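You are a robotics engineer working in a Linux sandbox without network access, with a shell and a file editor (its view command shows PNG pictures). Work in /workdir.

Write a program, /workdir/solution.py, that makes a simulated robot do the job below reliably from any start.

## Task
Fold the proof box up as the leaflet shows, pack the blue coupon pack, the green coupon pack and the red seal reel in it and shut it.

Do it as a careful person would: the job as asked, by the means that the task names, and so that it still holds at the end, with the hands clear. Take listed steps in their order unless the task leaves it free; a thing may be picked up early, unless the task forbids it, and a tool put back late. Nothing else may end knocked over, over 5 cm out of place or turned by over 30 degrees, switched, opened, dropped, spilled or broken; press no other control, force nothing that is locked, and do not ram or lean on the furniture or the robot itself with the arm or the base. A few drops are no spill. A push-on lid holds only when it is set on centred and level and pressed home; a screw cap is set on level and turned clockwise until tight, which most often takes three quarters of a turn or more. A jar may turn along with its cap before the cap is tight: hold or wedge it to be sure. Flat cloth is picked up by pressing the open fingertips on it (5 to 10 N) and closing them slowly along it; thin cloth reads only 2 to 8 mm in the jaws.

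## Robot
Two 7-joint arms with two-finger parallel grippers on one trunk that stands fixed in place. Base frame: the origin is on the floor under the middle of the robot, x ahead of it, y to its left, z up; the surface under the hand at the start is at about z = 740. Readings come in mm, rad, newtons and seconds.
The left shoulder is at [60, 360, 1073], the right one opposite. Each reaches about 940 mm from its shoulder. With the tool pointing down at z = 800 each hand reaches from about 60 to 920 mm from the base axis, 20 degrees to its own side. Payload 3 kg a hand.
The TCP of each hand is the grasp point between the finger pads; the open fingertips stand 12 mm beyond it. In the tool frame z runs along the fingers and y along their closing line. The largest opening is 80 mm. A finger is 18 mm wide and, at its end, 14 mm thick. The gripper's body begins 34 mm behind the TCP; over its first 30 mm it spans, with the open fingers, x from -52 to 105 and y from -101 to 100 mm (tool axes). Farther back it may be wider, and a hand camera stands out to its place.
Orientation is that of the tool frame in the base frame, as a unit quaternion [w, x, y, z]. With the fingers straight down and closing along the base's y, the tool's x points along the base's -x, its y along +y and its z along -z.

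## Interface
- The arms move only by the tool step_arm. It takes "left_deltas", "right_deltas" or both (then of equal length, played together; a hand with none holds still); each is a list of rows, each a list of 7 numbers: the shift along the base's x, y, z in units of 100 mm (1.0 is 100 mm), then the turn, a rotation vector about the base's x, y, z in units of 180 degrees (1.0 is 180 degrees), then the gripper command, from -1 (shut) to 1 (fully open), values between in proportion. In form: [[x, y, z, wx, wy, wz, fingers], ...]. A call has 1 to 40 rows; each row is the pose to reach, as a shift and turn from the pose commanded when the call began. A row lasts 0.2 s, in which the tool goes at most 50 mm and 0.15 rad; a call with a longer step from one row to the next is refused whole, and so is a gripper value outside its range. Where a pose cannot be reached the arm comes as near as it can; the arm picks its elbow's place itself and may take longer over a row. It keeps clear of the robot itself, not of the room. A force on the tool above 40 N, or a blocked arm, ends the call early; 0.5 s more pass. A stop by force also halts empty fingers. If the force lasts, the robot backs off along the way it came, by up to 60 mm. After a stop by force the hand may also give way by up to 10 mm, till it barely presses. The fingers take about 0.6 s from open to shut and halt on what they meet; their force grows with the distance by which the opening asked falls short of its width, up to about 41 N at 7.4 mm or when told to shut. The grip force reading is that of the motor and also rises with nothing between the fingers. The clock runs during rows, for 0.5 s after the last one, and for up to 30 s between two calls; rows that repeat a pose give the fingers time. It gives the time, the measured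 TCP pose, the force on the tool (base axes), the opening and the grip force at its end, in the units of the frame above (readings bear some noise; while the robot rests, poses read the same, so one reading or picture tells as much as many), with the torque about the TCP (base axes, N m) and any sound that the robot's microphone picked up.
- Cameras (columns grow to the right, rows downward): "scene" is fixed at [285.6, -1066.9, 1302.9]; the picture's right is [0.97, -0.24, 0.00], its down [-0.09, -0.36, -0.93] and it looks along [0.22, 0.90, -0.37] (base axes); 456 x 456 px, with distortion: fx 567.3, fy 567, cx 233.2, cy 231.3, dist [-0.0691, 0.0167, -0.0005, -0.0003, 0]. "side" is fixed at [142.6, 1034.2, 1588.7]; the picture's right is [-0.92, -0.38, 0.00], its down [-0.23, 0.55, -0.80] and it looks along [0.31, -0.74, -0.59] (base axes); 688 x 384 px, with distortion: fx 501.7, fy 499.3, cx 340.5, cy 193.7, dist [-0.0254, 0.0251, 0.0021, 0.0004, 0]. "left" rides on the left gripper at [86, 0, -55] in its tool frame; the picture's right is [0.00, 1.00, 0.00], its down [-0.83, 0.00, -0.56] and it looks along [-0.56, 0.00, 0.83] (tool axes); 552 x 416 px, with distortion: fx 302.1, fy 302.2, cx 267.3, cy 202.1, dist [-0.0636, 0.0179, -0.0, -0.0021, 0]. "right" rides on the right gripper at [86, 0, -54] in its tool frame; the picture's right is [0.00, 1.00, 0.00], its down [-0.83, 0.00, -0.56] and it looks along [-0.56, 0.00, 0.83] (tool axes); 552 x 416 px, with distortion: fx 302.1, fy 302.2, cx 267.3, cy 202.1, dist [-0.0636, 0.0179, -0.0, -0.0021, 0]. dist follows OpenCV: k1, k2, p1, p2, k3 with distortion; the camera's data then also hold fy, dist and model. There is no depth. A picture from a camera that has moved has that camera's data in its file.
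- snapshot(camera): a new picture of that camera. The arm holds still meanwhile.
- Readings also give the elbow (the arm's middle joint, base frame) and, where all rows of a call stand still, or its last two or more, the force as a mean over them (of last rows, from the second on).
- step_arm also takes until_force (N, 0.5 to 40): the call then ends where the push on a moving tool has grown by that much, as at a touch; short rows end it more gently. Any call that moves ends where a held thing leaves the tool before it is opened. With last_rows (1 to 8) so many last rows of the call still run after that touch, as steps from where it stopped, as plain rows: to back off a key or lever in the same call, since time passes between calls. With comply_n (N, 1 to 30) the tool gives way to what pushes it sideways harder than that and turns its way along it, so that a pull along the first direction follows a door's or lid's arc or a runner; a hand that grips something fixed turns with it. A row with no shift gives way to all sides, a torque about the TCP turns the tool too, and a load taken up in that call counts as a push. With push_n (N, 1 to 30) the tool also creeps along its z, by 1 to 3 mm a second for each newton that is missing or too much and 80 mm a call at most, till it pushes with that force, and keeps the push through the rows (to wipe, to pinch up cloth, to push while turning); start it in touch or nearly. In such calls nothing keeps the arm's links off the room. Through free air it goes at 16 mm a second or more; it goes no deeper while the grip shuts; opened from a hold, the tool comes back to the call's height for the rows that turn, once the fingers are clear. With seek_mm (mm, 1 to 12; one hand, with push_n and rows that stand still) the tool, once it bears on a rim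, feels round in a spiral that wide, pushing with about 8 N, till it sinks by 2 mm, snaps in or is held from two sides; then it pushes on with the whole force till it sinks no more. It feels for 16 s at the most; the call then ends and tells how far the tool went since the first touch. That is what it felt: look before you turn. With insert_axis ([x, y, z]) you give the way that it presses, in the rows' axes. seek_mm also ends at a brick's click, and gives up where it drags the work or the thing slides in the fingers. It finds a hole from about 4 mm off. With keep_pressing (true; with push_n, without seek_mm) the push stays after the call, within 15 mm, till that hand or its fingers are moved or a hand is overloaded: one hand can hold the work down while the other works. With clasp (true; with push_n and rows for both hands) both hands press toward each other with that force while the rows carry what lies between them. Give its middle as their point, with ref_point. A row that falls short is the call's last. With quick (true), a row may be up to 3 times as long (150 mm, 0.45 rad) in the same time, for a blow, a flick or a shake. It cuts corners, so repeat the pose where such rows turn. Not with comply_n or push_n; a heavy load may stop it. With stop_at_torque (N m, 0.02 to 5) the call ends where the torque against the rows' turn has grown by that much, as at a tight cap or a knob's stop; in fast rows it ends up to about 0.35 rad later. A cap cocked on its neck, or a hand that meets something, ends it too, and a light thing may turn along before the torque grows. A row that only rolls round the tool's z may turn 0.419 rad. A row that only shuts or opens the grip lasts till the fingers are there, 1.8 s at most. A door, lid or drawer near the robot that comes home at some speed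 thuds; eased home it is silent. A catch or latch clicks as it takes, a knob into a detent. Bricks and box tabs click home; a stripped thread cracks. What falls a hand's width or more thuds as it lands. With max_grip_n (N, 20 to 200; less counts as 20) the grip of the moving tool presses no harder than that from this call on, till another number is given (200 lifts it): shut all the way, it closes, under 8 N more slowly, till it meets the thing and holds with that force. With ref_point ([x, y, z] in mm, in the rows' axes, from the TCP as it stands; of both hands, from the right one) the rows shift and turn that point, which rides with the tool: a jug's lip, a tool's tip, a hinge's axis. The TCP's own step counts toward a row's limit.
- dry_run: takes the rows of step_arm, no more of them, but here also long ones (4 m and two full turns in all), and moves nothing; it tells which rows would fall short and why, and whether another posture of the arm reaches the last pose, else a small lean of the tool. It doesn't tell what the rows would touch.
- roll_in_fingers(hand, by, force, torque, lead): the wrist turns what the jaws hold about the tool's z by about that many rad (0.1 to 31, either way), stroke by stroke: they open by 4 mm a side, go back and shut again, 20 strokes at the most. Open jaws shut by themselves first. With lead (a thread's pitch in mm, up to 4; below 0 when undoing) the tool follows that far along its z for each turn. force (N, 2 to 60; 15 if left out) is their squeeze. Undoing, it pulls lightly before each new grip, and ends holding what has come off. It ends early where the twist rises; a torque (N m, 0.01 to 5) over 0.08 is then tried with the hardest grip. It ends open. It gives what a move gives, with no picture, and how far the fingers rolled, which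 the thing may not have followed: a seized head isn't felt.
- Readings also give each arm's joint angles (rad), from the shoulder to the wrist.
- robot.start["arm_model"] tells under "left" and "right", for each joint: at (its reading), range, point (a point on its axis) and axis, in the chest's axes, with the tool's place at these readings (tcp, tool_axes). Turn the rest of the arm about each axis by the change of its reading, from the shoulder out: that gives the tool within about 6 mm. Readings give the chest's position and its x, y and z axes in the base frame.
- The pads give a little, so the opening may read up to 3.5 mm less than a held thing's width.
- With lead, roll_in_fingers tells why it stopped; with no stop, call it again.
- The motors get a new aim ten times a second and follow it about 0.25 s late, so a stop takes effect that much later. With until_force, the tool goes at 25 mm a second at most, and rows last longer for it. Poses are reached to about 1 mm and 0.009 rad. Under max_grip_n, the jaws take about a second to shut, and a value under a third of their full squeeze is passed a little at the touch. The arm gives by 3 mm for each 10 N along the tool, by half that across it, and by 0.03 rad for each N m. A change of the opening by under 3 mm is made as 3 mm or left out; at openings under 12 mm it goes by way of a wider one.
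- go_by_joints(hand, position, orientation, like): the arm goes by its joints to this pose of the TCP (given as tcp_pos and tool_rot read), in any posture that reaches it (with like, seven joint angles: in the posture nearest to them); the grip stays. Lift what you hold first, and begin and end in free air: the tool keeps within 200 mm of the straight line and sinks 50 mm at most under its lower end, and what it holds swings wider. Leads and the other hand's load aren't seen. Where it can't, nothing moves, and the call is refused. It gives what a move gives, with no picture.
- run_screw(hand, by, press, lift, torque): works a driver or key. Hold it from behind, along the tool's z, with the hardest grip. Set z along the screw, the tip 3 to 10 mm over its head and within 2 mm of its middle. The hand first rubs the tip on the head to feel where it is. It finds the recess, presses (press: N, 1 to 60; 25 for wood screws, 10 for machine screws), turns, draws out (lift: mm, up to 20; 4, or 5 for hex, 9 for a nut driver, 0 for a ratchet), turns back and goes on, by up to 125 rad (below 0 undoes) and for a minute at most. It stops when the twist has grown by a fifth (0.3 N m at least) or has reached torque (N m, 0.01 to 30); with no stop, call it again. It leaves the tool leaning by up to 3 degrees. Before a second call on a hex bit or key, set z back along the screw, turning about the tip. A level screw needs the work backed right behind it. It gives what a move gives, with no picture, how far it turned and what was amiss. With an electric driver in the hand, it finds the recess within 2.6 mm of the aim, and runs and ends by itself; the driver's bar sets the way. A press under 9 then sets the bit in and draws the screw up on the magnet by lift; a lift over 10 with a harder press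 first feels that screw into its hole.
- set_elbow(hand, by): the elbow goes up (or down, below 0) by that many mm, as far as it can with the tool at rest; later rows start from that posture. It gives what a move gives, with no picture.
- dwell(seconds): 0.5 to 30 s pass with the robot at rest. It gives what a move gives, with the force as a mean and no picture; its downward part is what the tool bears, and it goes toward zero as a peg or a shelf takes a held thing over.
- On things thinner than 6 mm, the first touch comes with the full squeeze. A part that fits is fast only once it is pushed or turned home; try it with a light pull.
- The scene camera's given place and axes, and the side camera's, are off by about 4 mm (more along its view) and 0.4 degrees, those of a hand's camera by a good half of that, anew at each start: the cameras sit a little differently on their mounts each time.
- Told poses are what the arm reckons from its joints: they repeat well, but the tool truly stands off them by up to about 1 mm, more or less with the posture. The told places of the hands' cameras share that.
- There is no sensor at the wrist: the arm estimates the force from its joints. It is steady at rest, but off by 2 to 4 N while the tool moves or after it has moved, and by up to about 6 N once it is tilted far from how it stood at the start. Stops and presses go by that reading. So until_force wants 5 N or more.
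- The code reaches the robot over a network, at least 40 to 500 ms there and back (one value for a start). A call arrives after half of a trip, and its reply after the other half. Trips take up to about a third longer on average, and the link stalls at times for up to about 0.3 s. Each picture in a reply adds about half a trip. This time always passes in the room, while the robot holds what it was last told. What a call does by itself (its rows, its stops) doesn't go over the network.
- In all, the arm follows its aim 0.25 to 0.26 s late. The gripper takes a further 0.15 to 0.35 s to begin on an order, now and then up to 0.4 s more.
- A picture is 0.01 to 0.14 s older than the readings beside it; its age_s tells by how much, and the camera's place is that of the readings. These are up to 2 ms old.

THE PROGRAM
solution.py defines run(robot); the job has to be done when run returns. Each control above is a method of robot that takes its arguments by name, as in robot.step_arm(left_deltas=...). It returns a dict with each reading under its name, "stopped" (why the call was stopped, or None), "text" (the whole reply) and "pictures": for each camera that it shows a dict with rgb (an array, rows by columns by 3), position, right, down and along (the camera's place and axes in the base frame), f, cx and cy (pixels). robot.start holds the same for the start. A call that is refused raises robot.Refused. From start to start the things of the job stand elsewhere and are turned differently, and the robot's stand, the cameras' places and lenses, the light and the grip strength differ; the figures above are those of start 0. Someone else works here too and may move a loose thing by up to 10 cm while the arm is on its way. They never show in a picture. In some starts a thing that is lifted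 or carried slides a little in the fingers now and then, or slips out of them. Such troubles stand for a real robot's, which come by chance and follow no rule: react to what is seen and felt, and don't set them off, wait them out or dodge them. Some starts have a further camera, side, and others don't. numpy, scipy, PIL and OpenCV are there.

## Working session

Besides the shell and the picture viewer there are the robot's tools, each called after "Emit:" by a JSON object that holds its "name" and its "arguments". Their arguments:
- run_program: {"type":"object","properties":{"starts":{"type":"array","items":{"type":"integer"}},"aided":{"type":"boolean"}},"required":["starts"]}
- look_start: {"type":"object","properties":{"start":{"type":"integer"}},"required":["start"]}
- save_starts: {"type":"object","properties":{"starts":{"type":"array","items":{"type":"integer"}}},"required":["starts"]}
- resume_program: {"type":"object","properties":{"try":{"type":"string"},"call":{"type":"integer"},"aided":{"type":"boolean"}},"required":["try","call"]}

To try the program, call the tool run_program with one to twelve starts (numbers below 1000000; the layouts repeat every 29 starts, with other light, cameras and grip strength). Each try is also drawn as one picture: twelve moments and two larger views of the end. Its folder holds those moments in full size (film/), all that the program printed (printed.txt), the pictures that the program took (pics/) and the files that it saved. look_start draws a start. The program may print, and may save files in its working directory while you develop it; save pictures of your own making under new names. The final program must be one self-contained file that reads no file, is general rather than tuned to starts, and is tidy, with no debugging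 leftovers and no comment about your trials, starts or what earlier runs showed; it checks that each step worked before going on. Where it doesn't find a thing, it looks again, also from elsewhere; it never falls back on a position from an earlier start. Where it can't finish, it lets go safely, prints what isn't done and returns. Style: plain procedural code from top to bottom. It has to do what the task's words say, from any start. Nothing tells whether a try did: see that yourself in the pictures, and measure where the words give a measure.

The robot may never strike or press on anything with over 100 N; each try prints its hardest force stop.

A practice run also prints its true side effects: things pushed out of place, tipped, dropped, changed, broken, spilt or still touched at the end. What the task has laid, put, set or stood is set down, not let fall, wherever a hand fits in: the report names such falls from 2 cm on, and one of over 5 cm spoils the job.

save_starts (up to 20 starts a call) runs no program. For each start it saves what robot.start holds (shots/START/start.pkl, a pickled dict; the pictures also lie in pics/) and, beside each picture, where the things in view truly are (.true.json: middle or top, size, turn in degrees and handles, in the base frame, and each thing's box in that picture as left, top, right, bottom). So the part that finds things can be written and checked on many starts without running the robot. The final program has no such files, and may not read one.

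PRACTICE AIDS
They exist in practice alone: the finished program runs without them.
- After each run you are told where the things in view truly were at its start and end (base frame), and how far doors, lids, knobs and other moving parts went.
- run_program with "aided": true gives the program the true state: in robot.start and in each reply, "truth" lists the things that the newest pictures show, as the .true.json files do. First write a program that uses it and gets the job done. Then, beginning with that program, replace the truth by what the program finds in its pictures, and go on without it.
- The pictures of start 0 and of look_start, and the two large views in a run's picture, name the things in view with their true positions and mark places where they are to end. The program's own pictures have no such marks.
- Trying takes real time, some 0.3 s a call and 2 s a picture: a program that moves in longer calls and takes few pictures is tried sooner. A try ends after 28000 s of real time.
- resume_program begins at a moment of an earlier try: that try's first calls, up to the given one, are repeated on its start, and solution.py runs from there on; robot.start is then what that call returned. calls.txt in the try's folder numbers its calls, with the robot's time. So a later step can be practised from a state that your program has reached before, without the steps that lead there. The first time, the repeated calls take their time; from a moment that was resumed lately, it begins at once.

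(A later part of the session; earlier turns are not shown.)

View /workdir/dev/a.png

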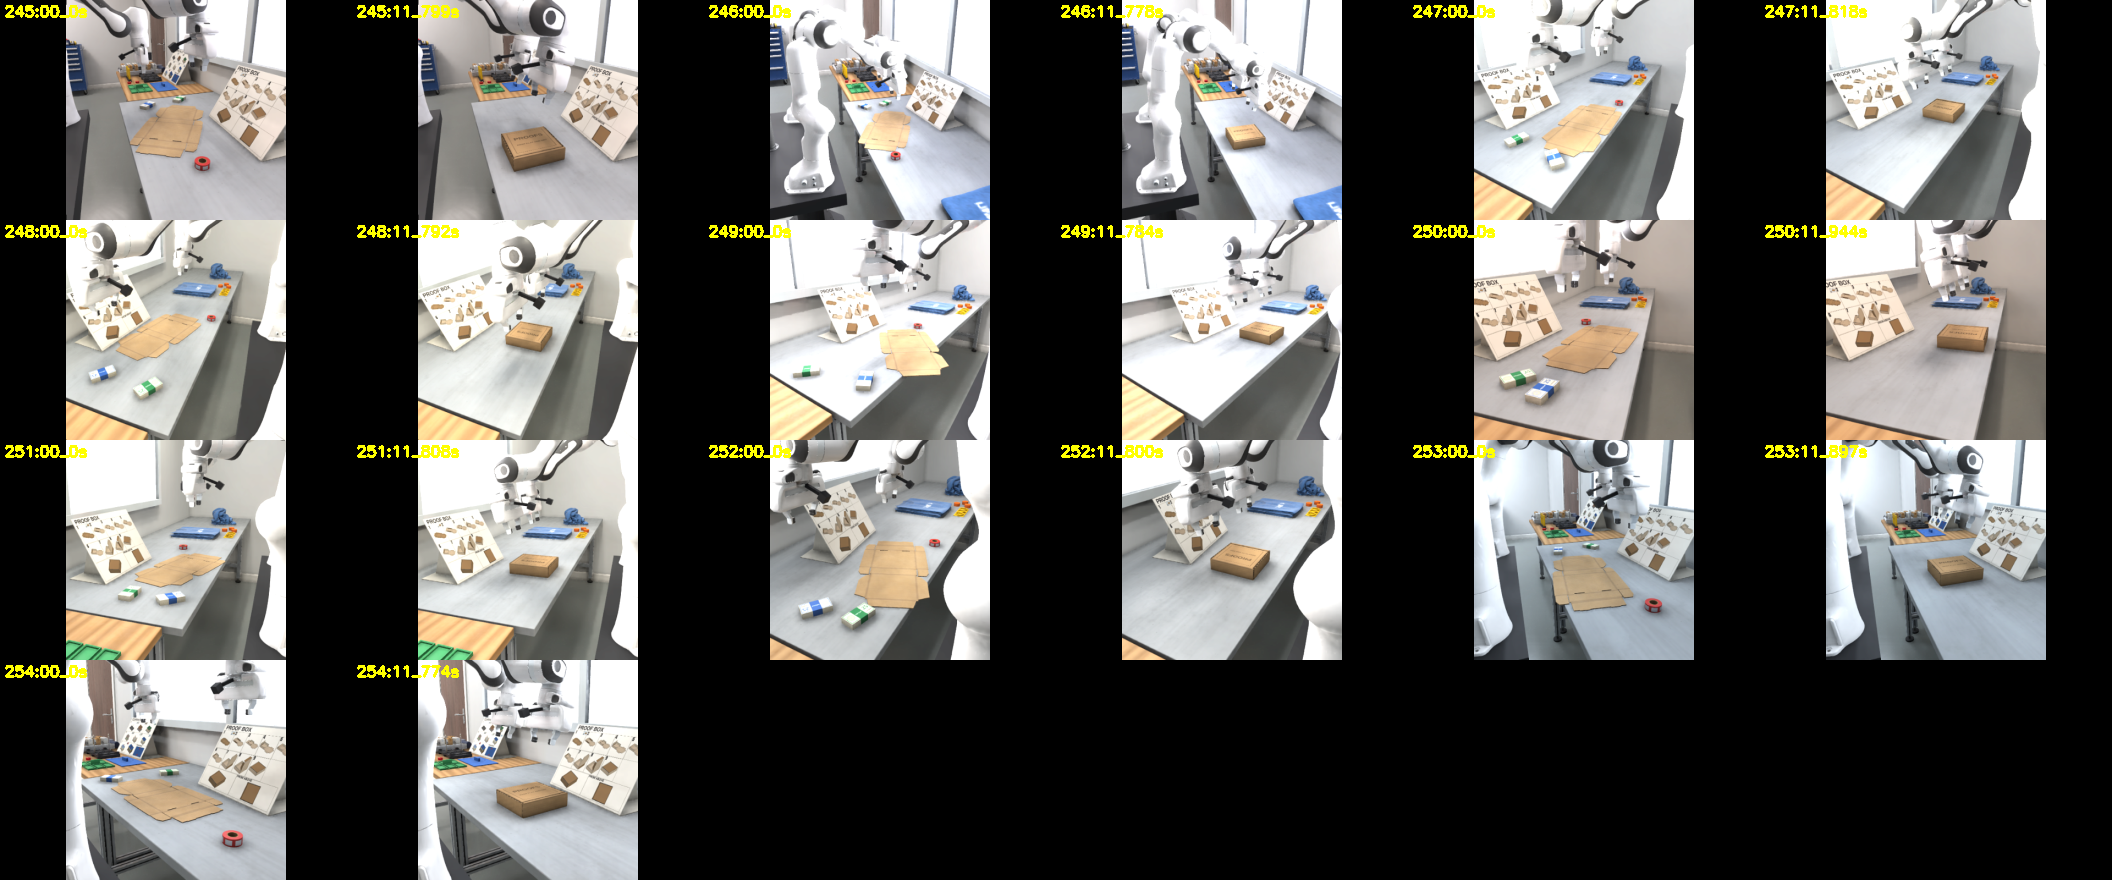

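Emit:
{"name": "run_program", "arguments": {"starts": [255,256,257,258,259,260,261,262,263], "aided": false}}

```text
start 255: the program ran to its end; ended at 787 s after 472 calls; force stops 1, the hardest at 40 N; side effects: none; picture: runs/152_start255/film.png
truly, at the start (base frame, mm): proof box middle [379.0, -131.0, 741.0], turned -10.0 degrees; blue coupon pack middle [337.0, 336.0, 750.0], turned -132.0 degrees; proof box inside top [380.0, -129.0, 743.0], turned -10.0 degrees; green coupon pack middle [329.0, 477.0, 750.0], turned -114.0 degrees; red seal reel middle [490.0, -344.0, 751.0], turned -74.0 degrees; leaflet middle [682.0, 134.0, 873.0], turned -83.0 degrees; proof box right side middle [493.0, -150.0, 741.0], turned to 0.0 degrees (shut 90.0, open 0.0); proof box right back ear middle [512.0, -41.0, 741.0], turned to 0.0 degrees (shut 90.0, open 0.0); proof box right front ear middle [474.0, -261.0, 741.0], turned to -0.0 degrees (shut 90.0, open 0.0); proof box lid flap middle [433.0, 182.0, 741.0], turned to 0.0 degrees (shut 90.0, open 0.0); proof box right lid wing middle [521.0, 68.0, 741.0], turned to 0.0 degrees (shut 90.0, open 0.0); proof box lid middle [416.0, 83.0, 741.0], turned to 0.0 degrees (shut 90.0, open 0.0); proof box front wall middle [361.0, -240.0, 741.0], turned to -0.0 degrees (shut 90.0, open 0.0); proof box back wall middle [398.0, -21.0, 741.0], turned to -0.0 degrees (shut 90.0, open 0.0); proof box wall top middle [356.0, -267.0, 741.0], turned to -0.0 degrees (shut 90.0, open 0.0); proof box inner wall middle [352.0, -293.0, 741.0], turned to 0.0 degrees (shut 90.0, open 0.0)
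truly, at the end (base frame, mm): proof box middle [410.0, -115.0, 741.0], turned -2.0 degrees; blue coupon pack middle [425.0, -73.0, 753.0], turned 179.0 degrees; proof box inside top [410.0, -113.0, 743.0], turned -2.0 degrees; green coupon pack middle [432.0, -142.0, 753.0], turned -1.0 degrees; red seal reel middle [356.0, -131.0, 754.0], turned -74.0 degrees; proof box wall top middle [407.0, -198.0, 790.0], turned to 90.5 degrees (shut 90.0, open 0.0); proof box lid middle [410.0, -108.0, 789.0], turned to 93.1 degrees (shut 90.0, open 0.0); proof box lid flap middle [407.0, -190.0, 769.0], turned to 86.5 degrees (shut 90.0, open 0.0); proof box inner wall middle [407.0, -194.0, 766.0], turned to 88.7 degrees (shut 90.0, open 0.0); proof box front wall middle [407.0, -202.0, 766.0], turned to 89.4 degrees (shut 90.0, open 0.0); proof box right front ear middle [470.0, -200.0, 766.0], turned to 89.6 degrees (shut 90.0, open 0.0); proof box right lid wing middle [497.0, -113.0, 770.0], turned to 89.0 degrees (shut 90.0, open 0.0); proof box left front ear middle [345.0, -196.0, 766.0], turned to 89.6 degrees (shut 90.0, open 0.0); proof box right side middle [501.0, -117.0, 766.0], turned to 89.3 degrees (shut 90.0, open 0.0); proof box left lid wing middle [322.0, -108.0, 770.0], turned to 88.3 degrees (shut 90.0, open 0.0); proof box left side middle [318.0, -112.0, 766.0], turned to 89.3 degrees (shut 90.0, open 0.0)
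truly, parts that move: proof box right side turns from 90 (shut) to 0 (open) degrees: 0 at the start, 0 to 146.7 on the way, 89.3 at the end; proof box right back ear turns from 90 (shut) to 0 (open) degrees: 0 at the start, -27.9 to 162.3 on the way, 89.4 at the end; proof box right front ear turns from 90 (shut) to 0 (open) degrees: -0 at the start, -27.9 to 142.9 on the way, 89.6 at the end; proof box lid flap turns from 90 (shut) to 0 (open) degrees: 0 at the start, 0 to 118.5 on the way, 86.5 at the end; proof box right lid wing turns from 90 (shut) to 0 (open) degrees: 0 at the start, 0 to 152.4 on the way, 89 at the end; proof box lid turns from 90 (shut) to 0 (open) degrees: 0 at the start, -0.1 to 93.1 on the way, 93.1 at the end; proof box front wall turns from 90 (shut) to 0 (open) degrees: -0 at the start, -0 to 92 on the way, 89.4 at the end; proof box back wall turns from 90 (shut) to 0 (open) degrees: -0 at the start, -0.3 to 90.7 on the way, 87.4 at the end
slide box: stopped in row 18 (right hand): the force on the tool passed its limit at 40 N (the readings are from after the stop); the commanded pose is now the measured one
The box is folded, packed and shut.

start 256: the program ran to its end; ended at 783 s after 477 calls; force stops 0; side effects: none; picture: runs/152_start256/film.png
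truly, at the start (base frame, mm): proof box middle [457.0, -14.0, 741.0], turned 3.0 degrees; blue coupon pack middle [438.0, 463.0, 750.0], turned 38.0 degrees; proof box inside top [457.0, -12.0, 743.0], turned 3.0 degrees; green coupon pack middle [585.0, 456.0, 750.0], turned -105.0 degrees; red seal reel middle [471.0, -294.0, 751.0], turned 42.0 degrees; proof box lid flap middle [439.0, 303.0, 741.0], turned to 0.0 degrees (shut 90.0, open 0.0); proof box right lid wing middle [550.0, 211.0, 741.0], turned to 0.0 degrees (shut 90.0, open 0.0); proof box lid middle [445.0, 202.0, 741.0], turned to 0.0 degrees (shut 90.0, open 0.0); proof box right front ear middle [579.0, -119.0, 741.0], turned to -0.0 degrees (shut 90.0, open 0.0); proof box left lid wing middle [339.0, 199.0, 741.0], turned to 0.0 degrees (shut 90.0, open 0.0); proof box right back ear middle [566.0, 103.0, 741.0], turned to 0.0 degrees (shut 90.0, open 0.0); proof box back wall middle [451.0, 97.0, 741.0], turned to -0.0 degrees (shut 90.0, open 0.0); proof box right side middle [573.0, -7.0, 741.0], turned to 0.0 degrees (shut 90.0, open 0.0); proof box inner wall middle [467.0, -179.0, 741.0], turned to 0.0 degrees (shut 90.0, open 0.0); proof box wall top middle [465.0, -152.0, 741.0], turned to -0.0 degrees (shut 90.0, open 0.0); proof box front wall middle [464.0, -125.0, 741.0], turned to -0.0 degrees (shut 90.0, open 0.0)
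truly, at the end (base frame, mm): proof box middle [508.0, -113.0, 741.0], turned 1.0 degrees; blue coupon pack middle [522.0, -69.0, 753.0], turned 1.0 degrees; proof box inside top [508.0, -111.0, 743.0], turned 1.0 degrees; green coupon pack middle [537.0, -141.0, 753.0], turned 0.0 degrees; red seal reel middle [454.0, -133.0, 754.0], turned 42.0 degrees; proof box lid middle [508.0, -105.0, 789.0], turned to 92.9 degrees (shut 90.0, open 0.0); proof box left lid wing middle [420.0, -109.0, 771.0], turned to 88.6 degrees (shut 90.0, open 0.0); proof box left back ear middle [442.0, -30.0, 766.0], turned to 89.4 degrees (shut 90.0, open 0.0); proof box left side middle [416.0, -113.0, 766.0], turned to 89.3 degrees (shut 90.0, open 0.0); proof box back wall middle [507.0, -25.0, 766.0], turned to 87.4 degrees (shut 90.0, open 0.0); proof box wall top middle [509.0, -196.0, 790.0], turned to 88.3 degrees (shut 90.0, open 0.0); proof box left front ear middle [446.0, -197.0, 766.0], turned to 89.6 degrees (shut 90.0, open 0.0); proof box lid flap middle [509.0, -188.0, 769.0], turned to 86.7 degrees (shut 90.0, open 0.0); proof box inner wall middle [509.0, -192.0, 766.0], turned to 90.8 degrees (shut 90.0, open 0.0); proof box right back ear middle [572.0, -29.0, 766.0], turned to 89.4 degrees (shut 90.0, open 0.0); proof box front wall middle [509.0, -199.0, 766.0], turned to 89.4 degrees (shut 90.0, open 0.0)
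truly, parts that move: proof box lid flap turns from 90 (shut) to 0 (open) degrees: 0 at the start, 0 to 118.8 on the way, 86.7 at the end; proof box right lid wing turns from 90 (shut) to 0 (open) degrees: 0 at the start, 0 to 151.9 on the way, 88.7 at the end; proof box lid turns from 90 (shut) to 0 (open) degrees: 0 at the start, -0.1 to 92.9 on the way, 92.9 at the end; proof box right front ear turns from 90 (shut) to 0 (open) degrees: -0 at the start, -24.6 to 142.4 on the way, 89.6 at the end; proof box left lid wing turns from 90 (shut) to 0 (open) degrees: 0 at the start, 0 to 151.6 on the way, 88.6 at the end; proof box right back ear turns from 90 (shut) to 0 (open) degrees: 0 at the start, -24.6 to 161.3 on the way, 89.4 at the end; proof box back wall turns from 90 (shut) to 0 (open) degrees: -0 at the start, -0.6 to 90.6 on the way, 87.4 at the end; proof box right side turns from 90 (shut) to 0 (open) degrees: 0 at the start, 0 to 145 on the way, 89.3 at the end
The box is folded, packed and shut.

start 257: the program ran to its end; ended at 800 s after 438 calls; force stops 0; side effects: none; picture: runs/152_start257/film.png
truly, at the start (base frame, mm): proof box middle [434.0, -100.0, 741.0], turned -10.0 degrees; blue coupon pack middle [366.0, 428.0, 750.0], turned -10.0 degrees; proof box inside top [435.0, -98.0, 743.0], turned -10.0 degrees; green coupon pack middle [599.0, 350.0, 750.0], turned -179.0 degrees; red seal reel middle [557.0, -405.0, 751.0], turned 161.0 degrees; proof box lid flap middle [490.0, 212.0, 741.0], turned to 0.0 degrees (shut 90.0, open 0.0); proof box right lid wing middle [577.0, 97.0, 741.0], turned to 0.0 degrees (shut 90.0, open 0.0); proof box right front ear middle [528.0, -231.0, 741.0], turned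 to -0.0 degrees (shut 90.0, open 0.0); proof box lid middle [472.0, 113.0, 741.0], turned to 0.0 degrees (shut 90.0, open 0.0); leaflet middle [775.0, 12.0, 873.0], turned -83.0 degrees; proof box right side middle [548.0, -121.0, 741.0], turned to 0.0 degrees (shut 90.0, open 0.0); proof box right back ear middle [567.0, -12.0, 741.0], turned to 0.0 degrees (shut 90.0, open 0.0); proof box front wall middle [415.0, -209.0, 741.0], turned to -0.0 degrees (shut 90.0, open 0.0); proof box wall top middle [410.0, -236.0, 741.0], turned to -0.0 degrees (shut 90.0, open 0.0); proof box inner wall middle [405.0, -263.0, 741.0], turned to 0.0 degrees (shut 90.0, open 0.0); proof box left lid wing middle [369.0, 134.0, 741.0], turned to 0.0 degrees (shut 90.0, open 0.0)
truly, at the end (base frame, mm): proof box middle [466.0, -114.0, 741.0], turned 0.0 degrees; proof box inside top [466.0, -112.0, 743.0], turned 0.0 degrees; green coupon pack middle [494.0, -140.0, 753.0], turned -179.0 degrees; red seal reel middle [413.0, -130.0, 754.0], turned 159.0 degrees; proof box wall top middle [466.0, -197.0, 790.0], turned to 89.5 degrees (shut 90.0, open 0.0); proof box lid middle [466.0, -106.0, 789.0], turned to 92.7 degrees (shut 90.0, open 0.0); proof box lid flap middle [466.0, -189.0, 770.0], turned to 86.8 degrees (shut 90.0, open 0.0); proof box inner wall middle [466.0, -193.0, 766.0], turned to 89.7 degrees (shut 90.0, open 0.0); proof box front wall middle [466.0, -200.0, 766.0], turned to 89.4 degrees (shut 90.0, open 0.0); proof box right front ear middle [529.0, -197.0, 766.0], turned to 89.6 degrees (shut 90.0, open 0.0); proof box right lid wing middle [554.0, -110.0, 771.0], turned to 89.0 degrees (shut 90.0, open 0.0); proof box left front ear middle [404.0, -197.0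, 766.0], turned to 89.6 degrees (shut 90.0, open 0.0); proof box right side middle [558.0, -114.0, 766.0], turned to 89.2 degrees (shut 90.0, open 0.0); proof box left lid wing middle [379.0, -109.0, 771.0], turned to 88.0 degrees (shut 90.0, open 0.0); proof box left side middle [375.0, -113.0, 766.0], turned to 89.2 degrees (shut 90.0, open 0.0); proof box back wall middle [466.0, -26.0, 766.0], turned to 87.3 degrees (shut 90.0, open 0.0)
truly, parts that move: proof box lid flap turns from 90 (shut) to 0 (open) degrees: 0 at the start, 0 to 117.1 on the way, 86.8 at the end; proof box right lid wing turns from 90 (shut) to 0 (open) degrees: 0 at the start, 0 to 152.4 on the way, 89 at the end; proof box right front ear turns from 90 (shut) to 0 (open) degrees: -0 at the start, -27.9 to 143.7 on the way, 89.6 at the end; proof box lid turns from 90 (shut) to 0 (open) degrees: 0 at the start, -0.1 to 92.7 on the way, 92.7 at the end; proof box right side turns from 90 (shut) to 0 (open) degrees: 0 at the start, 0 to 146.6 on the way, 89.2 at the end; proof box right back ear turns from 90 (shut) to 0 (open) degrees: 0 at the start, -27.9 to 161.2 on the way, 89.4 at the end; proof box front wall turns from 90 (shut) to 0 (open) degrees: -0 at the start, -0 to 91.3 on the way, 89.4 at the end; proof box wall top turns from 90 (shut) to 0 (open) degrees: -0 at the start, -0 to 97.4 on the way, 89.5 at the end
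The box is folded, packed and shut.

start 258: the program ran to its end; ended at 945 s after 470 calls; force stops 0; side effects: none; picture: runs/152_start258/film.png
truly, at the start (base frame, mm): proof box middle [654.0, -23.0, 741.0], turned 2.0 degrees; blue coupon pack middle [647.0, 391.0, 750.0], turned -117.0 degrees; proof box inside top [654.0, -21.0, 743.0], turned 2.0 degrees; green coupon pack middle [755.0, 369.0, 750.0], turned 123.0 degrees; red seal reel middle [597.0, -346.0, 751.0], turned 148.0 degrees; proof box lid flap middle [645.0, 294.0, 741.0], turned to 0.0 degrees (shut 90.0, open 0.0); proof box left front ear middle [541.0, -139.0, 741.0], turned to -0.0 degrees (shut 90.0, open 0.0); proof box lid middle [648.0, 193.0, 741.0], turned to 0.0 degrees (shut 90.0, open 0.0); proof box inner wall middle [658.0, -188.0, 741.0], turned to 0.0 degrees (shut 90.0, open 0.0); proof box wall top middle [658.0, -161.0, 741.0], turned to -0.0 degrees (shut 90.0, open 0.0); proof box left lid wing middle [542.0, 193.0, 741.0], turned to 0.0 degrees (shut 90.0, open 0.0); proof box front wall middle [657.0, -134.0, 741.0], turned to -0.0 degrees (shut 90.0, open 0.0); proof box left side middle [538.0, -26.0, 741.0], turned to 0.0 degrees (shut 90.0, open 0.0); proof box right lid wing middle [754.0, 199.0, 741.0], turned to 0.0 degrees (shut 90.0, open 0.0); proof box right front ear middle [772.0, -132.0, 741.0], turned to -0.0 degrees (shut 90.0, open 0.0); proof box back wall middle [651.0, 88.0, 741.0], turned to -0.0 degrees (shut 90.0, open 0.0)
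truly, at the end (base frame, mm): proof box middle [577.0, -116.0, 741.0], turned -1.0 degrees; blue coupon pack middle [593.0, -74.0, 753.0], turned 179.0 degrees; proof box inside top [577.0, -114.0, 743.0], turned -1.0 degrees; red seal reel middle [523.0, -134.0, 754.0], turned 149.0 degrees; proof box wall top middle [576.0, -200.0, 790.0], turned to 88.7 degrees (shut 90.0, open 0.0); proof box lid middle [577.0, -109.0, 789.0], turned to 92.7 degrees (shut 90.0, open 0.0); proof box lid flap middle [576.0, -191.0, 770.0], turned to 86.9 degrees (shut 90.0, open 0.0); proof box inner wall middle [576.0, -196.0, 766.0], turned to 90.5 degrees (shut 90.0, open 0.0); proof box front wall middle [576.0, -203.0, 766.0], turned to 89.4 degrees (shut 90.0, open 0.0); proof box right front ear middle [639.0, -200.0, 766.0], turned to 89.6 degrees (shut 90.0, open 0.0); proof box right lid wing middle [665.0, -113.0, 771.0], turned to 89.0 degrees (shut 90.0, open 0.0); proof box left front ear middle [514.0, -199.0, 766.0], turned to 89.6 degrees (shut 90.0, open 0.0); proof box right side middle [669.0, -117.0, 766.0], turned to 89.2 degrees (shut 90.0, open 0.0); proof box left lid wing middle [490.0, -111.0, 771.0], turned to 88.1 degrees (shut 90.0, open 0.0); proof box left side middle [485.0, -115.0, 766.0], turned to 89.2 degrees (shut 90.0, open 0.0); proof box back wall middle [578.0, -28.0, 766.0], turned to 87.4 degrees (shut 90.0, open 0.0)
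truly, parts that move: proof box lid flap turns from 90 (shut) to 0 (open) degrees: 0 at the start, 0 to 119 on the way, 86.9 at the end; proof box left front ear turns from 90 (shut) to 0 (open) degrees: -0 at the start, -20.5 to 143.2 on the way, 89.6 at the end; proof box lid turns from 90 (shut) to 0 (open) degrees: 0 at the start, -0.1 to 92.7 on the way, 92.7 at the end; proof box inner wall turns from 90 (shut) to 0 (open) degrees: 0 at the start, 0 to 107.7 on the way, 90.5 at the end; proof box wall top turns from 90 (shut) to 0 (open) degrees: -0 at the start, -0 to 97.3 on the way, 88.7 at the end; proof box left lid wing turns from 90 (shut) to 0 (open) degrees: 0 at the start, 0 to 149.8 on the way, 88.1 at the end; proof box front wall turns from 90 (shut) to 0 (open) degrees: -0 at the start, -0 to 91.6 on the way, 89.4 at the end; proof box left side turns from 90 (shut) to 0 (open) degrees: 0 at the start, 0 to 143.4 on the way, 89.2 at the end
The box is folded, packed and shut.

start 259: the program ran to its end; ended at 1012 s after 507 calls; force stops 0; side effects: none; picture: runs/152_start259/film.png
truly, at the start (base frame, mm): proof box middle [614.0, -26.0, 741.0], turned 50.0 degrees; blue coupon pack middle [736.0, 325.0, 750.0], turned -136.0 degrees; proof box inside top [612.0, -25.0, 743.0], turned 50.0 degrees; green coupon pack middle [519.0, 465.0, 750.0], turned 172.0 degrees; red seal reel middle [598.0, -354.0, 751.0], turned 96.0 degrees; proof box right lid wing middle [513.0, 195.0, 741.0], turned to 0.0 degrees (shut 90.0, open 0.0); proof box left front ear middle [626.0, -187.0, 741.0], turned to -0.0 degrees (shut 90.0, open 0.0); proof box front wall middle [699.0, -98.0, 741.0], turned to -0.0 degrees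 (shut 90.0, open 0.0); proof box wall top middle [720.0, -115.0, 741.0], turned to -0.0 degrees (shut 90.0, open 0.0); proof box inner wall middle [740.0, -133.0, 741.0], turned to 0.0 degrees (shut 90.0, open 0.0); proof box lid flap middle [371.0, 177.0, 741.0], turned to 0.0 degrees (shut 90.0, open 0.0); proof box left side middle [539.0, -115.0, 741.0], turned to 0.0 degrees (shut 90.0, open 0.0); proof box lid middle [448.0, 112.0, 741.0], turned to -0.0 degrees (shut 90.0, open 0.0); proof box right back ear middle [603.0, 133.0, 741.0], turned to 0.0 degrees (shut 90.0, open 0.0); proof box right front ear middle [774.0, -10.0, 741.0], turned to -0.0 degrees (shut 90.0, open 0.0); proof box back wall middle [529.0, 45.0, 741.0], turned to -0.0 degrees (shut 90.0, open 0.0)
truly, at the end (base frame, mm): proof box middle [568.0, -109.0, 741.0], turned 0.0 degrees; blue coupon pack middle [583.0, -66.0, 753.0], turned 180.0 degrees; proof box inside top [568.0, -108.0, 743.0], turned 0.0 degrees; green coupon pack middle [595.0, -136.0, 753.0], turned 180.0 degrees; red seal reel middle [515.0, -127.0, 754.0], turned 96.0 degrees; proof box wall top middle [568.0, -193.0, 790.0], turned to 89.2 degrees (shut 90.0, open 0.0); proof box lid middle [568.0, -102.0, 789.0], turned to 92.7 degrees (shut 90.0, open 0.0); proof box lid flap middle [568.0, -185.0, 770.0], turned to 86.9 degrees (shut 90.0, open 0.0); proof box inner wall middle [568.0, -189.0, 766.0], turned to 89.9 degrees (shut 90.0, open 0.0); proof box front wall middle [568.0, -196.0, 766.0], turned to 89.4 degrees (shut 90.0, open 0.0); proof box right front ear middle [630.0, -193.0, 766.0], turned to 89.6 degrees (shut 90.0, open 0.0); proof box right lid wing middle [655.0, -106.0, 771.0], turned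 to 89.3 degrees (shut 90.0, open 0.0); proof box left front ear middle [505.0, -193.0, 766.0], turned to 89.6 degrees (shut 90.0, open 0.0); proof box right side middle [660.0, -110.0, 766.0], turned to 89.2 degrees (shut 90.0, open 0.0); proof box left lid wing middle [480.0, -105.0, 771.0], turned to 88.7 degrees (shut 90.0, open 0.0); proof box left side middle [476.0, -109.0, 766.0], turned to 89.2 degrees (shut 90.0, open 0.0)
truly, parts that move: proof box right lid wing turns from 90 (shut) to 0 (open) degrees: 0 at the start, 0 to 152.2 on the way, 89.3 at the end; proof box left front ear turns from 90 (shut) to 0 (open) degrees: -0 at the start, -18.9 to 143.6 on the way, 89.6 at the end; proof box front wall turns from 90 (shut) to 0 (open) degrees: -0 at the start, -0 to 91.4 on the way, 89.4 at the end; proof box wall top turns from 90 (shut) to 0 (open) degrees: -0 at the start, -0 to 97.4 on the way, 89.2 at the end; proof box inner wall turns from 90 (shut) to 0 (open) degrees: 0 at the start, 0 to 108.6 on the way, 89.9 at the end; proof box lid flap turns from 90 (shut) to 0 (open) degrees: 0 at the start, 0 to 116.1 on the way, 86.9 at the end; proof box left side turns from 90 (shut) to 0 (open) degrees: 0 at the start, 0 to 142.9 on the way, 89.2 at the end; proof box lid turns from 90 (shut) to 0 (open) degrees: -0 at the start, -0.2 to 92.7 on the way, 92.7 at the end
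pack green coupon pack: the green coupon pack has moved
The box is folded, packed and shut.

start 260: the program ran to its end; ended at 846 s after 467 calls; force stops 1, the hardest at 40 N; side effects: none; picture: runs/152_start260/film.png
truly, at the start (base frame, mm): proof box middle [550.0, -106.0, 741.0], turned 20.0 degrees; blue coupon pack middle [449.0, 277.0, 750.0], turned -150.0 degrees; proof box inside top [549.0, -105.0, 743.0], turned 20.0 degrees; green coupon pack middle [454.0, 384.0, 750.0], turned 171.0 degrees; red seal reel middle [481.0, -381.0, 751.0], turned -137.0 degrees; proof box inner wall middle [605.0, -262.0, 741.0], turned to 0.0 degrees (shut 90.0, open 0.0); proof box wall top middle [596.0, -236.0, 741.0], turned to -0.0 degrees (shut 90.0, open 0.0); proof box front wall middle [587.0, -211.0, 741.0], turned to -0.0 degrees (shut 90.0, open 0.0); proof box left front ear middle [479.0, -251.0, 741.0], turned to -0.0 degrees (shut 90.0, open 0.0); proof box right front ear middle [696.0, -173.0, 741.0], turned to -0.0 degrees (shut 90.0, open 0.0); leaflet middle [826.0, -185.0, 873.0], turned -77.0 degrees; proof box left side middle [441.0, -146.0, 741.0], turned to 0.0 degrees (shut 90.0, open 0.0); proof box right lid wing middle [575.0, 136.0, 741.0], turned to 0.0 degrees (shut 90.0, open 0.0); proof box right side middle [658.0, -67.0, 741.0], turned to 0.0 degrees (shut 90.0, open 0.0); proof box lid flap middle [442.0, 192.0, 741.0], turned to 0.0 degrees (shut 90.0, open 0.0); proof box right back ear middle [621.0, 36.0, 741.0], turned to 0.0 degrees (shut 90.0, open 0.0)
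truly, at the end (base frame, mm): proof box middle [506.0, -112.0, 741.0], turned 1.0 degrees; blue coupon pack middle [522.0, -69.0, 753.0], turned -177.0 degrees; proof box inside top [506.0, -111.0, 743.0], turned 1.0 degrees; green coupon pack middle [535.0, -139.0, 753.0], turned -179.0 degrees; red seal reel middle [454.0, -131.0, 754.0], turned -136.0 degrees; proof box wall top middle [508.0, -196.0, 790.0], turned to 88.8 degrees (shut 90.0, open 0.0); proof box lid middle [506.0, -105.0, 789.0], turned to 92.8 degrees (shut 90.0, open 0.0); proof box lid flap middle [508.0, -188.0, 769.0], turned to 86.8 degrees (shut 90.0, open 0.0); proof box inner wall middle [508.0, -192.0, 766.0], turned to 90.3 degrees (shut 90.0, open 0.0); proof box front wall middle [508.0, -199.0, 766.0], turned to 89.4 degrees (shut 90.0, open 0.0); proof box right front ear middle [570.0, -195.0, 766.0], turned to 89.6 degrees (shut 90.0, open 0.0); proof box left front ear middle [445.0, -197.0, 766.0], turned to 89.6 degrees (shut 90.0, open 0.0); proof box right lid wing middle [594.0, -107.0, 771.0], turned to 89.2 degrees (shut 90.0, open 0.0); proof box right side middle [598.0, -111.0, 766.0], turned to 89.3 degrees (shut 90.0, open 0.0); proof box left lid wing middle [419.0, -110.0, 771.0], turned to 88.5 degrees (shut 90.0, open 0.0); proof box left side middle [415.0, -114.0, 766.0], turned to 89.3 degrees (shut 90.0, open 0.0)
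truly, parts that move: proof box inner wall turns from 90 (shut) to 0 (open) degrees: 0 at the start, 0 to 107.8 on the way, 90.3 at the end; proof box wall top turns from 90 (shut) to 0 (open) degrees: -0 at the start, -0 to 97.3 on the way, 88.8 at the end; proof box front wall turns from 90 (shut) to 0 (open) degrees: -0 at the start, -0 to 91.8 on the way, 89.4 at the end; proof box left front ear turns from 90 (shut) to 0 (open) degrees: -0 at the start, -21.8 to 144.3 on the way, 89.6 at the end; proof box right front ear turns from 90 (shut) to 0 (open) degrees: -0 at the start, -26.5 to 142.5 on the way, 89.6 at the end; proof box left side turns from 90 (shut) to 0 (open) degrees: 0 at the start, 0 to 143.9 on the way, 89.3 at the end; proof box right lid wing turns from 90 (shut) to 0 (open) degrees: 0 at the start, 0 to 152.2 on the way, 89.2 at the end; proof box right side turns from 90 (shut) to 0 (open) degrees: 0 at the start, 0 to 145.7 on the way, 89.3 at the end
The box is folded, packed and shut.

start 261: the program ran to its end; ended at 807 s after 492 calls; force stops 0; side effects: none; picture: runs/152_start261/film.png
truly, at the start (base frame, mm): proof box middle [574.0, 47.0, 741.0], turned -25.0 degrees; blue coupon pack middle [465.0, 379.0, 750.0], turned 57.0 degrees; proof box inside top [574.0, 48.0, 743.0], turned -25.0 degrees; green coupon pack middle [727.0, 391.0, 750.0], turned 135.0 degrees; red seal reel middle [532.0, -254.0, 751.0], turned -31.0 degrees; proof box left lid wing middle [571.0, 290.0, 741.0], turned to 0.0 degrees (shut 90.0, open 0.0); proof box lid flap middle [709.0, 334.0, 741.0], turned to 0.0 degrees (shut 90.0, open 0.0); proof box lid middle [666.0, 242.0, 741.0], turned to 0.0 degrees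 (shut 90.0, open 0.0); proof box left back ear middle [516.0, 195.0, 741.0], turned to 0.0 degrees (shut 90.0, open 0.0); proof box left front ear middle [421.0, -6.0, 741.0], turned to -0.0 degrees (shut 90.0, open 0.0); proof box inner wall middle [504.0, -103.0, 741.0], turned to 0.0 degrees (shut 90.0, open 0.0); proof box wall top middle [515.0, -78.0, 741.0], turned to -0.0 degrees (shut 90.0, open 0.0); proof box front wall middle [527.0, -54.0, 741.0], turned to -0.0 degrees (shut 90.0, open 0.0); proof box left side middle [469.0, 96.0, 741.0], turned to 0.0 degrees (shut 90.0, open 0.0); proof box back wall middle [621.0, 147.0, 741.0], turned to -0.0 degrees (shut 90.0, open 0.0); proof box right lid wing middle [763.0, 200.0, 741.0], turned to 0.0 degrees (shut 90.0, open 0.0)
truly, at the end (base frame, mm): proof box middle [557.0, -112.0, 741.0], turned 0.0 degrees; blue coupon pack middle [572.0, -69.0, 753.0], turned 0.0 degrees; proof box inside top [557.0, -110.0, 743.0], turned 0.0 degrees; green coupon pack middle [583.0, -140.0, 753.0], turned 180.0 degrees; red seal reel middle [505.0, -132.0, 754.0], turned -34.0 degrees; proof box wall top middle [557.0, -195.0, 790.0], turned to 88.3 degrees (shut 90.0, open 0.0); proof box lid middle [557.0, -105.0, 789.0], turned to 92.5 degrees (shut 90.0, open 0.0); proof box lid flap middle [557.0, -187.0, 770.0], turned to 87.0 degrees (shut 90.0, open 0.0); proof box inner wall middle [557.0, -191.0, 766.0], turned to 90.9 degrees (shut 90.0, open 0.0); proof box front wall middle [557.0, -199.0, 766.0], turned to 89.4 degrees (shut 90.0, open 0.0); proof box right front ear middle [619.0, -195.0, 766.0], turned to 89.6 degrees (shut 90.0, open 0.0); proof box right lid wing middle [645.0, -108.0, 771.0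], turned to 88.9 degrees (shut 90.0, open 0.0); proof box left front ear middle [494.0, -195.0, 766.0], turned to 89.6 degrees (shut 90.0, open 0.0); proof box right side middle [649.0, -112.0, 766.0], turned to 89.2 degrees (shut 90.0, open 0.0); proof box left lid wing middle [470.0, -107.0, 771.0], turned to 88.6 degrees (shut 90.0, open 0.0); proof box left side middle [465.0, -111.0, 766.0], turned to 89.2 degrees (shut 90.0, open 0.0)
truly, parts that move: proof box left lid wing turns from 90 (shut) to 0 (open) degrees: 0 at the start, 0 to 151.2 on the way, 88.6 at the end; proof box lid flap turns from 90 (shut) to 0 (open) degrees: 0 at the start, 0 to 118.1 on the way, 87 at the end; proof box lid turns from 90 (shut) to 0 (open) degrees: 0 at the start, -0.1 to 92.5 on the way, 92.5 at the end; proof box left back ear turns from 90 (shut) to 0 (open) degrees: 0 at the start, -21.2 to 161.6 on the way, 89.4 at the end; proof box left front ear turns from 90 (shut) to 0 (open) degrees: -0 at the start, -21.3 to 143.6 on the way, 89.6 at the end; proof box inner wall turns from 90 (shut) to 0 (open) degrees: 0 at the start, 0 to 108.3 on the way, 90.9 at the end; proof box wall top turns from 90 (shut) to 0 (open) degrees: -0 at the start, -0 to 97.1 on the way, 88.3 at the end; proof box front wall turns from 90 (shut) to 0 (open) degrees: -0 at the start, -0 to 91.6 on the way, 89.4 at the end
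The box is folded, packed and shut.

start 262: the program ran to its end; ended at 901 s after 480 calls; force stops 0; side effects: none; picture: runs/152_start262/film.png
truly, at the start (base frame, mm): proof box middle [389.0, 32.0, 741.0], turned 3.0 degrees; blue coupon pack middle [322.0, 469.0, 750.0], turned -134.0 degrees; proof box inside top [389.0, 34.0, 743.0], turned 3.0 degrees; green coupon pack middle [633.0, 329.0, 750.0], turned 9.0 degrees; red seal reel middle [572.0, -326.0, 751.0], turned 156.0 degrees; proof box right lid wing middle [482.0, 257.0, 741.0], turned to 0.0 degrees (shut 90.0, open 0.0); proof box lid middle [377.0, 248.0, 741.0], turned to 0.0 degrees (shut 90.0, open 0.0); proof box lid flap middle [372.0, 349.0, 741.0], turned to 0.0 degrees (shut 90.0, open 0.0); proof box right back ear middle [498.0, 149.0, 741.0], turned to 0.0 degrees (shut 90.0, open 0.0); proof box back wall middle [383.0, 143.0, 741.0], turned to -0.0 degrees (shut 90.0, open 0.0); proof box left lid wing middle [272.0, 246.0, 741.0], turned to 0.0 degrees (shut 90.0, open 0.0); proof box right front ear middle [511.0, -73.0, 741.0], turned to -0.0 degrees (shut 90.0, open 0.0); proof box wall top middle [397.0, -106.0, 741.0], turned to -0.0 degrees (shut 90.0, open 0.0); proof box inner wall middle [398.0, -132.0, 741.0], turned to 0.0 degrees (shut 90.0, open 0.0); proof box front wall middle [395.0, -78.0, 741.0], turned to -0.0 degrees (shut 90.0, open 0.0); proof box left back ear middle [268.0, 136.0, 741.0], turned to 0.0 degrees (shut 90.0, open 0.0)
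truly, at the end (base frame, mm): proof box middle [436.0, -115.0, 741.0], turned 1.0 degrees; blue coupon pack middle [450.0, -72.0, 753.0], turned -178.0 degrees; proof box inside top [436.0, -114.0, 743.0], turned 1.0 degrees; green coupon pack middle [465.0, -142.0, 753.0], turned 2.0 degrees; proof box lid middle [436.0, -108.0, 790.0], turned to 92.6 degrees (shut 90.0, open 0.0); proof box left lid wing middle [349.0, -113.0, 771.0], turned to 88.4 degrees (shut 90.0, open 0.0); proof box left back ear middle [370.0, -33.0, 766.0], turned to 89.4 degrees (shut 90.0, open 0.0); proof box left side middle [344.0, -117.0, 766.0], turned to 89.2 degrees (shut 90.0, open 0.0); proof box back wall middle [435.0, -27.0, 766.0], turned to 87.3 degrees (shut 90.0, open 0.0); proof box wall top middle [437.0, -199.0, 790.0], turned to 88.6 degrees (shut 90.0, open 0.0); proof box left front ear middle [375.0, -200.0, 766.0], turned to 89.6 degrees (shut 90.0, open 0.0); proof box lid flap middle [437.0, -190.0, 770.0], turned to 87.0 degrees (shut 90.0, open 0.0); proof box right back ear middle [500.0, -31.0, 766.0], turned to 89.4 degrees (shut 90.0, open 0.0); proof box inner wall middle [437.0, -195.0, 766.0], turned to 90.5 degrees (shut 90.0, open 0.0); proof box front wall middle [437.0, -202.0, 766.0], turned to 89.4 degrees (shut 90.0, open 0.0); proof box right lid wing middle [523.0, -110.0, 771.0], turned to 88.9 degrees (shut 90.0, open 0.0)
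truly, parts that move: proof box right lid wing turns from 90 (shut) to 0 (open) degrees: 0 at the start, 0 to 152 on the way, 88.9 at the end; proof box lid turns from 90 (shut) to 0 (open) degrees: 0 at the start, -0.2 to 92.6 on the way, 92.6 at the end; proof box lid flap turns from 90 (shut) to 0 (open) degrees: 0 at the start, 0 to 118.5 on the way, 87 at the end; proof box right back ear turns from 90 (shut) to 0 (open) degrees: 0 at the start, -24.5 to 160.5 on the way, 89.4 at the end; proof box back wall turns from 90 (shut) to 0 (open) degrees: -0 at the start, -0.5 to 90.6 on the way, 87.3 at the end; proof box left lid wing turns from 90 (shut) to 0 (open) degrees: 0 at the start, 0 to 151.3 on the way, 88.4 at the end; proof box right front ear turns from 90 (shut) to 0 (open) degrees: -0 at the start, -24.5 to 145.2 on the way, 89.6 at the end; proof box wall top turns from 90 (shut) to 0 (open) degrees: -0 at the start, -0 to 97 on the way, 88.6 at the end
The box is folded, packed and shut.

start 263: the program ran to its end; ended at 725 s after 445 calls; force stops 0; side effects: none; picture: runs/152_start263/film.png
truly, at the start (base frame, mm): proof box middle [470.0, -186.0, 741.0], turned -17.0 degrees; blue coupon pack middle [452.0, 268.0, 750.0], turned -103.0 degrees; proof box inside top [470.0, -185.0, 743.0], turned -17.0 degrees; green coupon pack middle [488.0, 413.0, 750.0], turned 143.0 degrees; red seal reel middle [588.0, -457.0, 751.0], turned 93.0 degrees; proof box right side middle [581.0, -220.0, 741.0], turned to 0.0 degrees (shut 90.0, open 0.0); proof box front wall middle [438.0, -292.0, 741.0], turned to -0.0 degrees (shut 90.0, open 0.0); proof box right front ear middle [548.0, -327.0, 741.0], turned to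 -0.0 degrees (shut 90.0, open 0.0); proof box wall top middle [430.0, -319.0, 741.0], turned to -0.0 degrees (shut 90.0, open 0.0); proof box inner wall middle [422.0, -344.0, 741.0], turned to 0.0 degrees (shut 90.0, open 0.0); proof box back wall middle [502.0, -80.0, 741.0], turned to -0.0 degrees (shut 90.0, open 0.0); proof box left side middle [359.0, -153.0, 741.0], turned to 0.0 degrees (shut 90.0, open 0.0); proof box right back ear middle [612.0, -114.0, 741.0], turned to 0.0 degrees (shut 90.0, open 0.0); proof box left front ear middle [327.0, -261.0, 741.0], turned to -0.0 degrees (shut 90.0, open 0.0); proof box lid flap middle [561.0, 117.0, 741.0], turned to 0.0 degrees (shut 90.0, open 0.0); proof box left back ear middle [391.0, -47.0, 741.0], turned to 0.0 degrees (shut 90.0, open 0.0)
truly, at the end (base frame, mm): proof box middle [504.0, -111.0, 741.0], turned -1.0 degrees; blue coupon pack middle [520.0, -69.0, 753.0], turned -1.0 degrees; proof box inside top [504.0, -110.0, 743.0], turned -1.0 degrees; green coupon pack middle [531.0, -139.0, 753.0], turned 179.0 degrees; red seal reel middle [450.0, -129.0, 754.0], turned 92.0 degrees; proof box wall top middle [503.0, -195.0, 790.0], turned to 88.2 degrees (shut 90.0, open 0.0); proof box lid middle [504.0, -104.0, 790.0], turned to 92.5 degrees (shut 90.0, open 0.0); proof box lid flap middle [503.0, -186.0, 770.0], turned to 87.0 degrees (shut 90.0, open 0.0); proof box inner wall middle [503.0, -191.0, 766.0], turned to 90.9 degrees (shut 90.0, open 0.0); proof box front wall middle [503.0, -198.0, 766.0], turned to 89.4 degrees (shut 90.0, open 0.0); proof box right front ear middle [566.0, -196.0, 766.0], turned to 89.6 degrees (shut 90.0, open 0.0); proof box right lid wing middle [592.0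, -109.0, 771.0], turned to 89.0 degrees (shut 90.0, open 0.0); proof box right side middle [596.0, -113.0, 766.0], turned to 89.2 degrees (shut 90.0, open 0.0); proof box left front ear middle [440.0, -194.0, 766.0], turned to 89.6 degrees (shut 90.0, open 0.0); proof box left lid wing middle [417.0, -106.0, 771.0], turned to 88.3 degrees (shut 90.0, open 0.0); proof box left side middle [412.0, -110.0, 766.0], turned to 89.2 degrees (shut 90.0, open 0.0)
truly, parts that move: proof box right side turns from 90 (shut) to 0 (open) degrees: 0 at the start, 0 to 145.3 on the way, 89.2 at the end; proof box front wall turns from 90 (shut) to 0 (open) degrees: -0 at the start, -0 to 91.2 on the way, 89.4 at the end; proof box right front ear turns from 90 (shut) to 0 (open) degrees: -0 at the start, -25.5 to 144.1 on the way, 89.6 at the end; proof box wall top turns from 90 (shut) to 0 (open) degrees: -0 at the start, -0 to 97 on the way, 88.2 at the end; proof box inner wall turns from 90 (shut) to 0 (open) degrees: 0 at the start, 0 to 109.4 on the way, 90.9 at the end; proof box back wall turns from 90 (shut) to 0 (open) degrees: -0 at the start, -0.5 to 90.7 on the way, 87.3 at the end; proof box left side turns from 90 (shut) to 0 (open) degrees: 0 at the start, 0 to 145.2 on the way, 89.2 at the end; proof box right back ear turns from 90 (shut) to 0 (open) degrees: 0 at the start, -25.5 to 161.2 on the way, 89.4 at the end
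The box is folded, packed and shut.
```

```bash
cd /workdir; for s in 257 258 262; do ls runs/152_start$s/pics/*.png | wc -l; ls runs/152_start$s/pics/*.png | tail -12 | xargs -n1 basename | tr '\n' ' '; echo; done; cat dev/m.py
```

```text
73
434_right.png 437_right.png 439_right.png 451_right.png 454_left.png 455_right.png 465_left.png 466_right.png 468_left.png 469_right.png 490_left.png 491_right.png 
77
467_right.png 470_right.png 472_right.png 484_right.png 487_left.png 488_right.png 498_left.png 499_right.png 501_left.png 502_right.png 522_left.png 523_right.png 
79
466_right.png 477_right.png 481_left.png 482_right.png 505_left.png 506_right.png 508_left.png 509_right.png 529_left.png 530_right.png 532_left.png 533_right.png 
import sys,glob,cv2,numpy as np,os
# usage: m.py cols scale spec...   spec = RUN[_start]:idx,a-b,...
cols=int(sys.argv[1]); sc=float(sys.argv[2]); fs=[]
for spec in sys.argv[3:]:
    r,idx=spec.split(':')
    if r=='last': ds=sorted(glob.glob('runs/*'))[-1:]
    elif '_' in r: a,b=r.split('_'); ds=glob.glob(f'runs/{int(a):03d}_start{b}')
    else: ds=sorted(glob.glob(f'runs/{int(r):03d}_*'))
    for d in ds:
        allf=sorted((f for f in glob.glob(d+'/pics/*.png') if not os.path.basename(f).startswith('000')),key=lambda f:int(os.path.basename(f).split('_')[0]))
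        for a in idx.split(','):
            if a[0]=='c': fs+=glob.glob(d+f'/pics/{int(a[1:]):03d}_*.png')
            elif a[0]=='f': fs.append(sorted(glob.glob(d+'/film/*'))[int(a[1:])])
            elif '..' in a: i,j=a.split('..'); fs+=allf[int(i) if i else None:int(j) if j else None]
            else: fs.append(allf[int(a)])
ims=[]
for f in fs:
    im=cv2.imread(f)
    if '_left' in f or '_right' in f: im=im[::-1,::-1]
    im=np.clip(im*min(2.0,125/max(1,np.median(im))),0,255).astype(np.uint8)
    im=cv2.resize(im,None,fx=sc,fy=sc,interpolation=cv2.INTER_CUBIC if sc>1 else cv2.INTER_AREA)
    cv2.putText(im,f.split('/')[1].split('start')[1]+':'+os.path.basename(f)[:-4],(4,16),0,0.5,(0,255,255),2); ims.append(im)
H=max(i.shape[0] for i in ims); Wd=max(i.shape[1] for i in ims)
rows=(len(ims)+cols-1)//cols
o=np.zeros((rows*H,cols*Wd,3),np.uint8)
for k,i in enumerate(ims): o[k//cols*H:k//cols*H+i.shape[0],k%cols*Wd:k%cols*Wd+i.shape[1]]=i
cv2.imwrite('dev/a.png',o); print(o.shape,len(ims))
```

```bash
cd /workdir; python3 dev/m.py 6 0.55 152:f0,f11; cp dev/a.png dev/b.png; python3 dev/m.py 6 0.6 152_257:-8,-7,-6,-5,-2,-1 152_258:-8,-7,-6,-5,-2,-1 152_262:-10,-9,-8,-7,-2,-1
```

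```text
(660, 2112, 3) 18
(750, 1986, 3) 18
```

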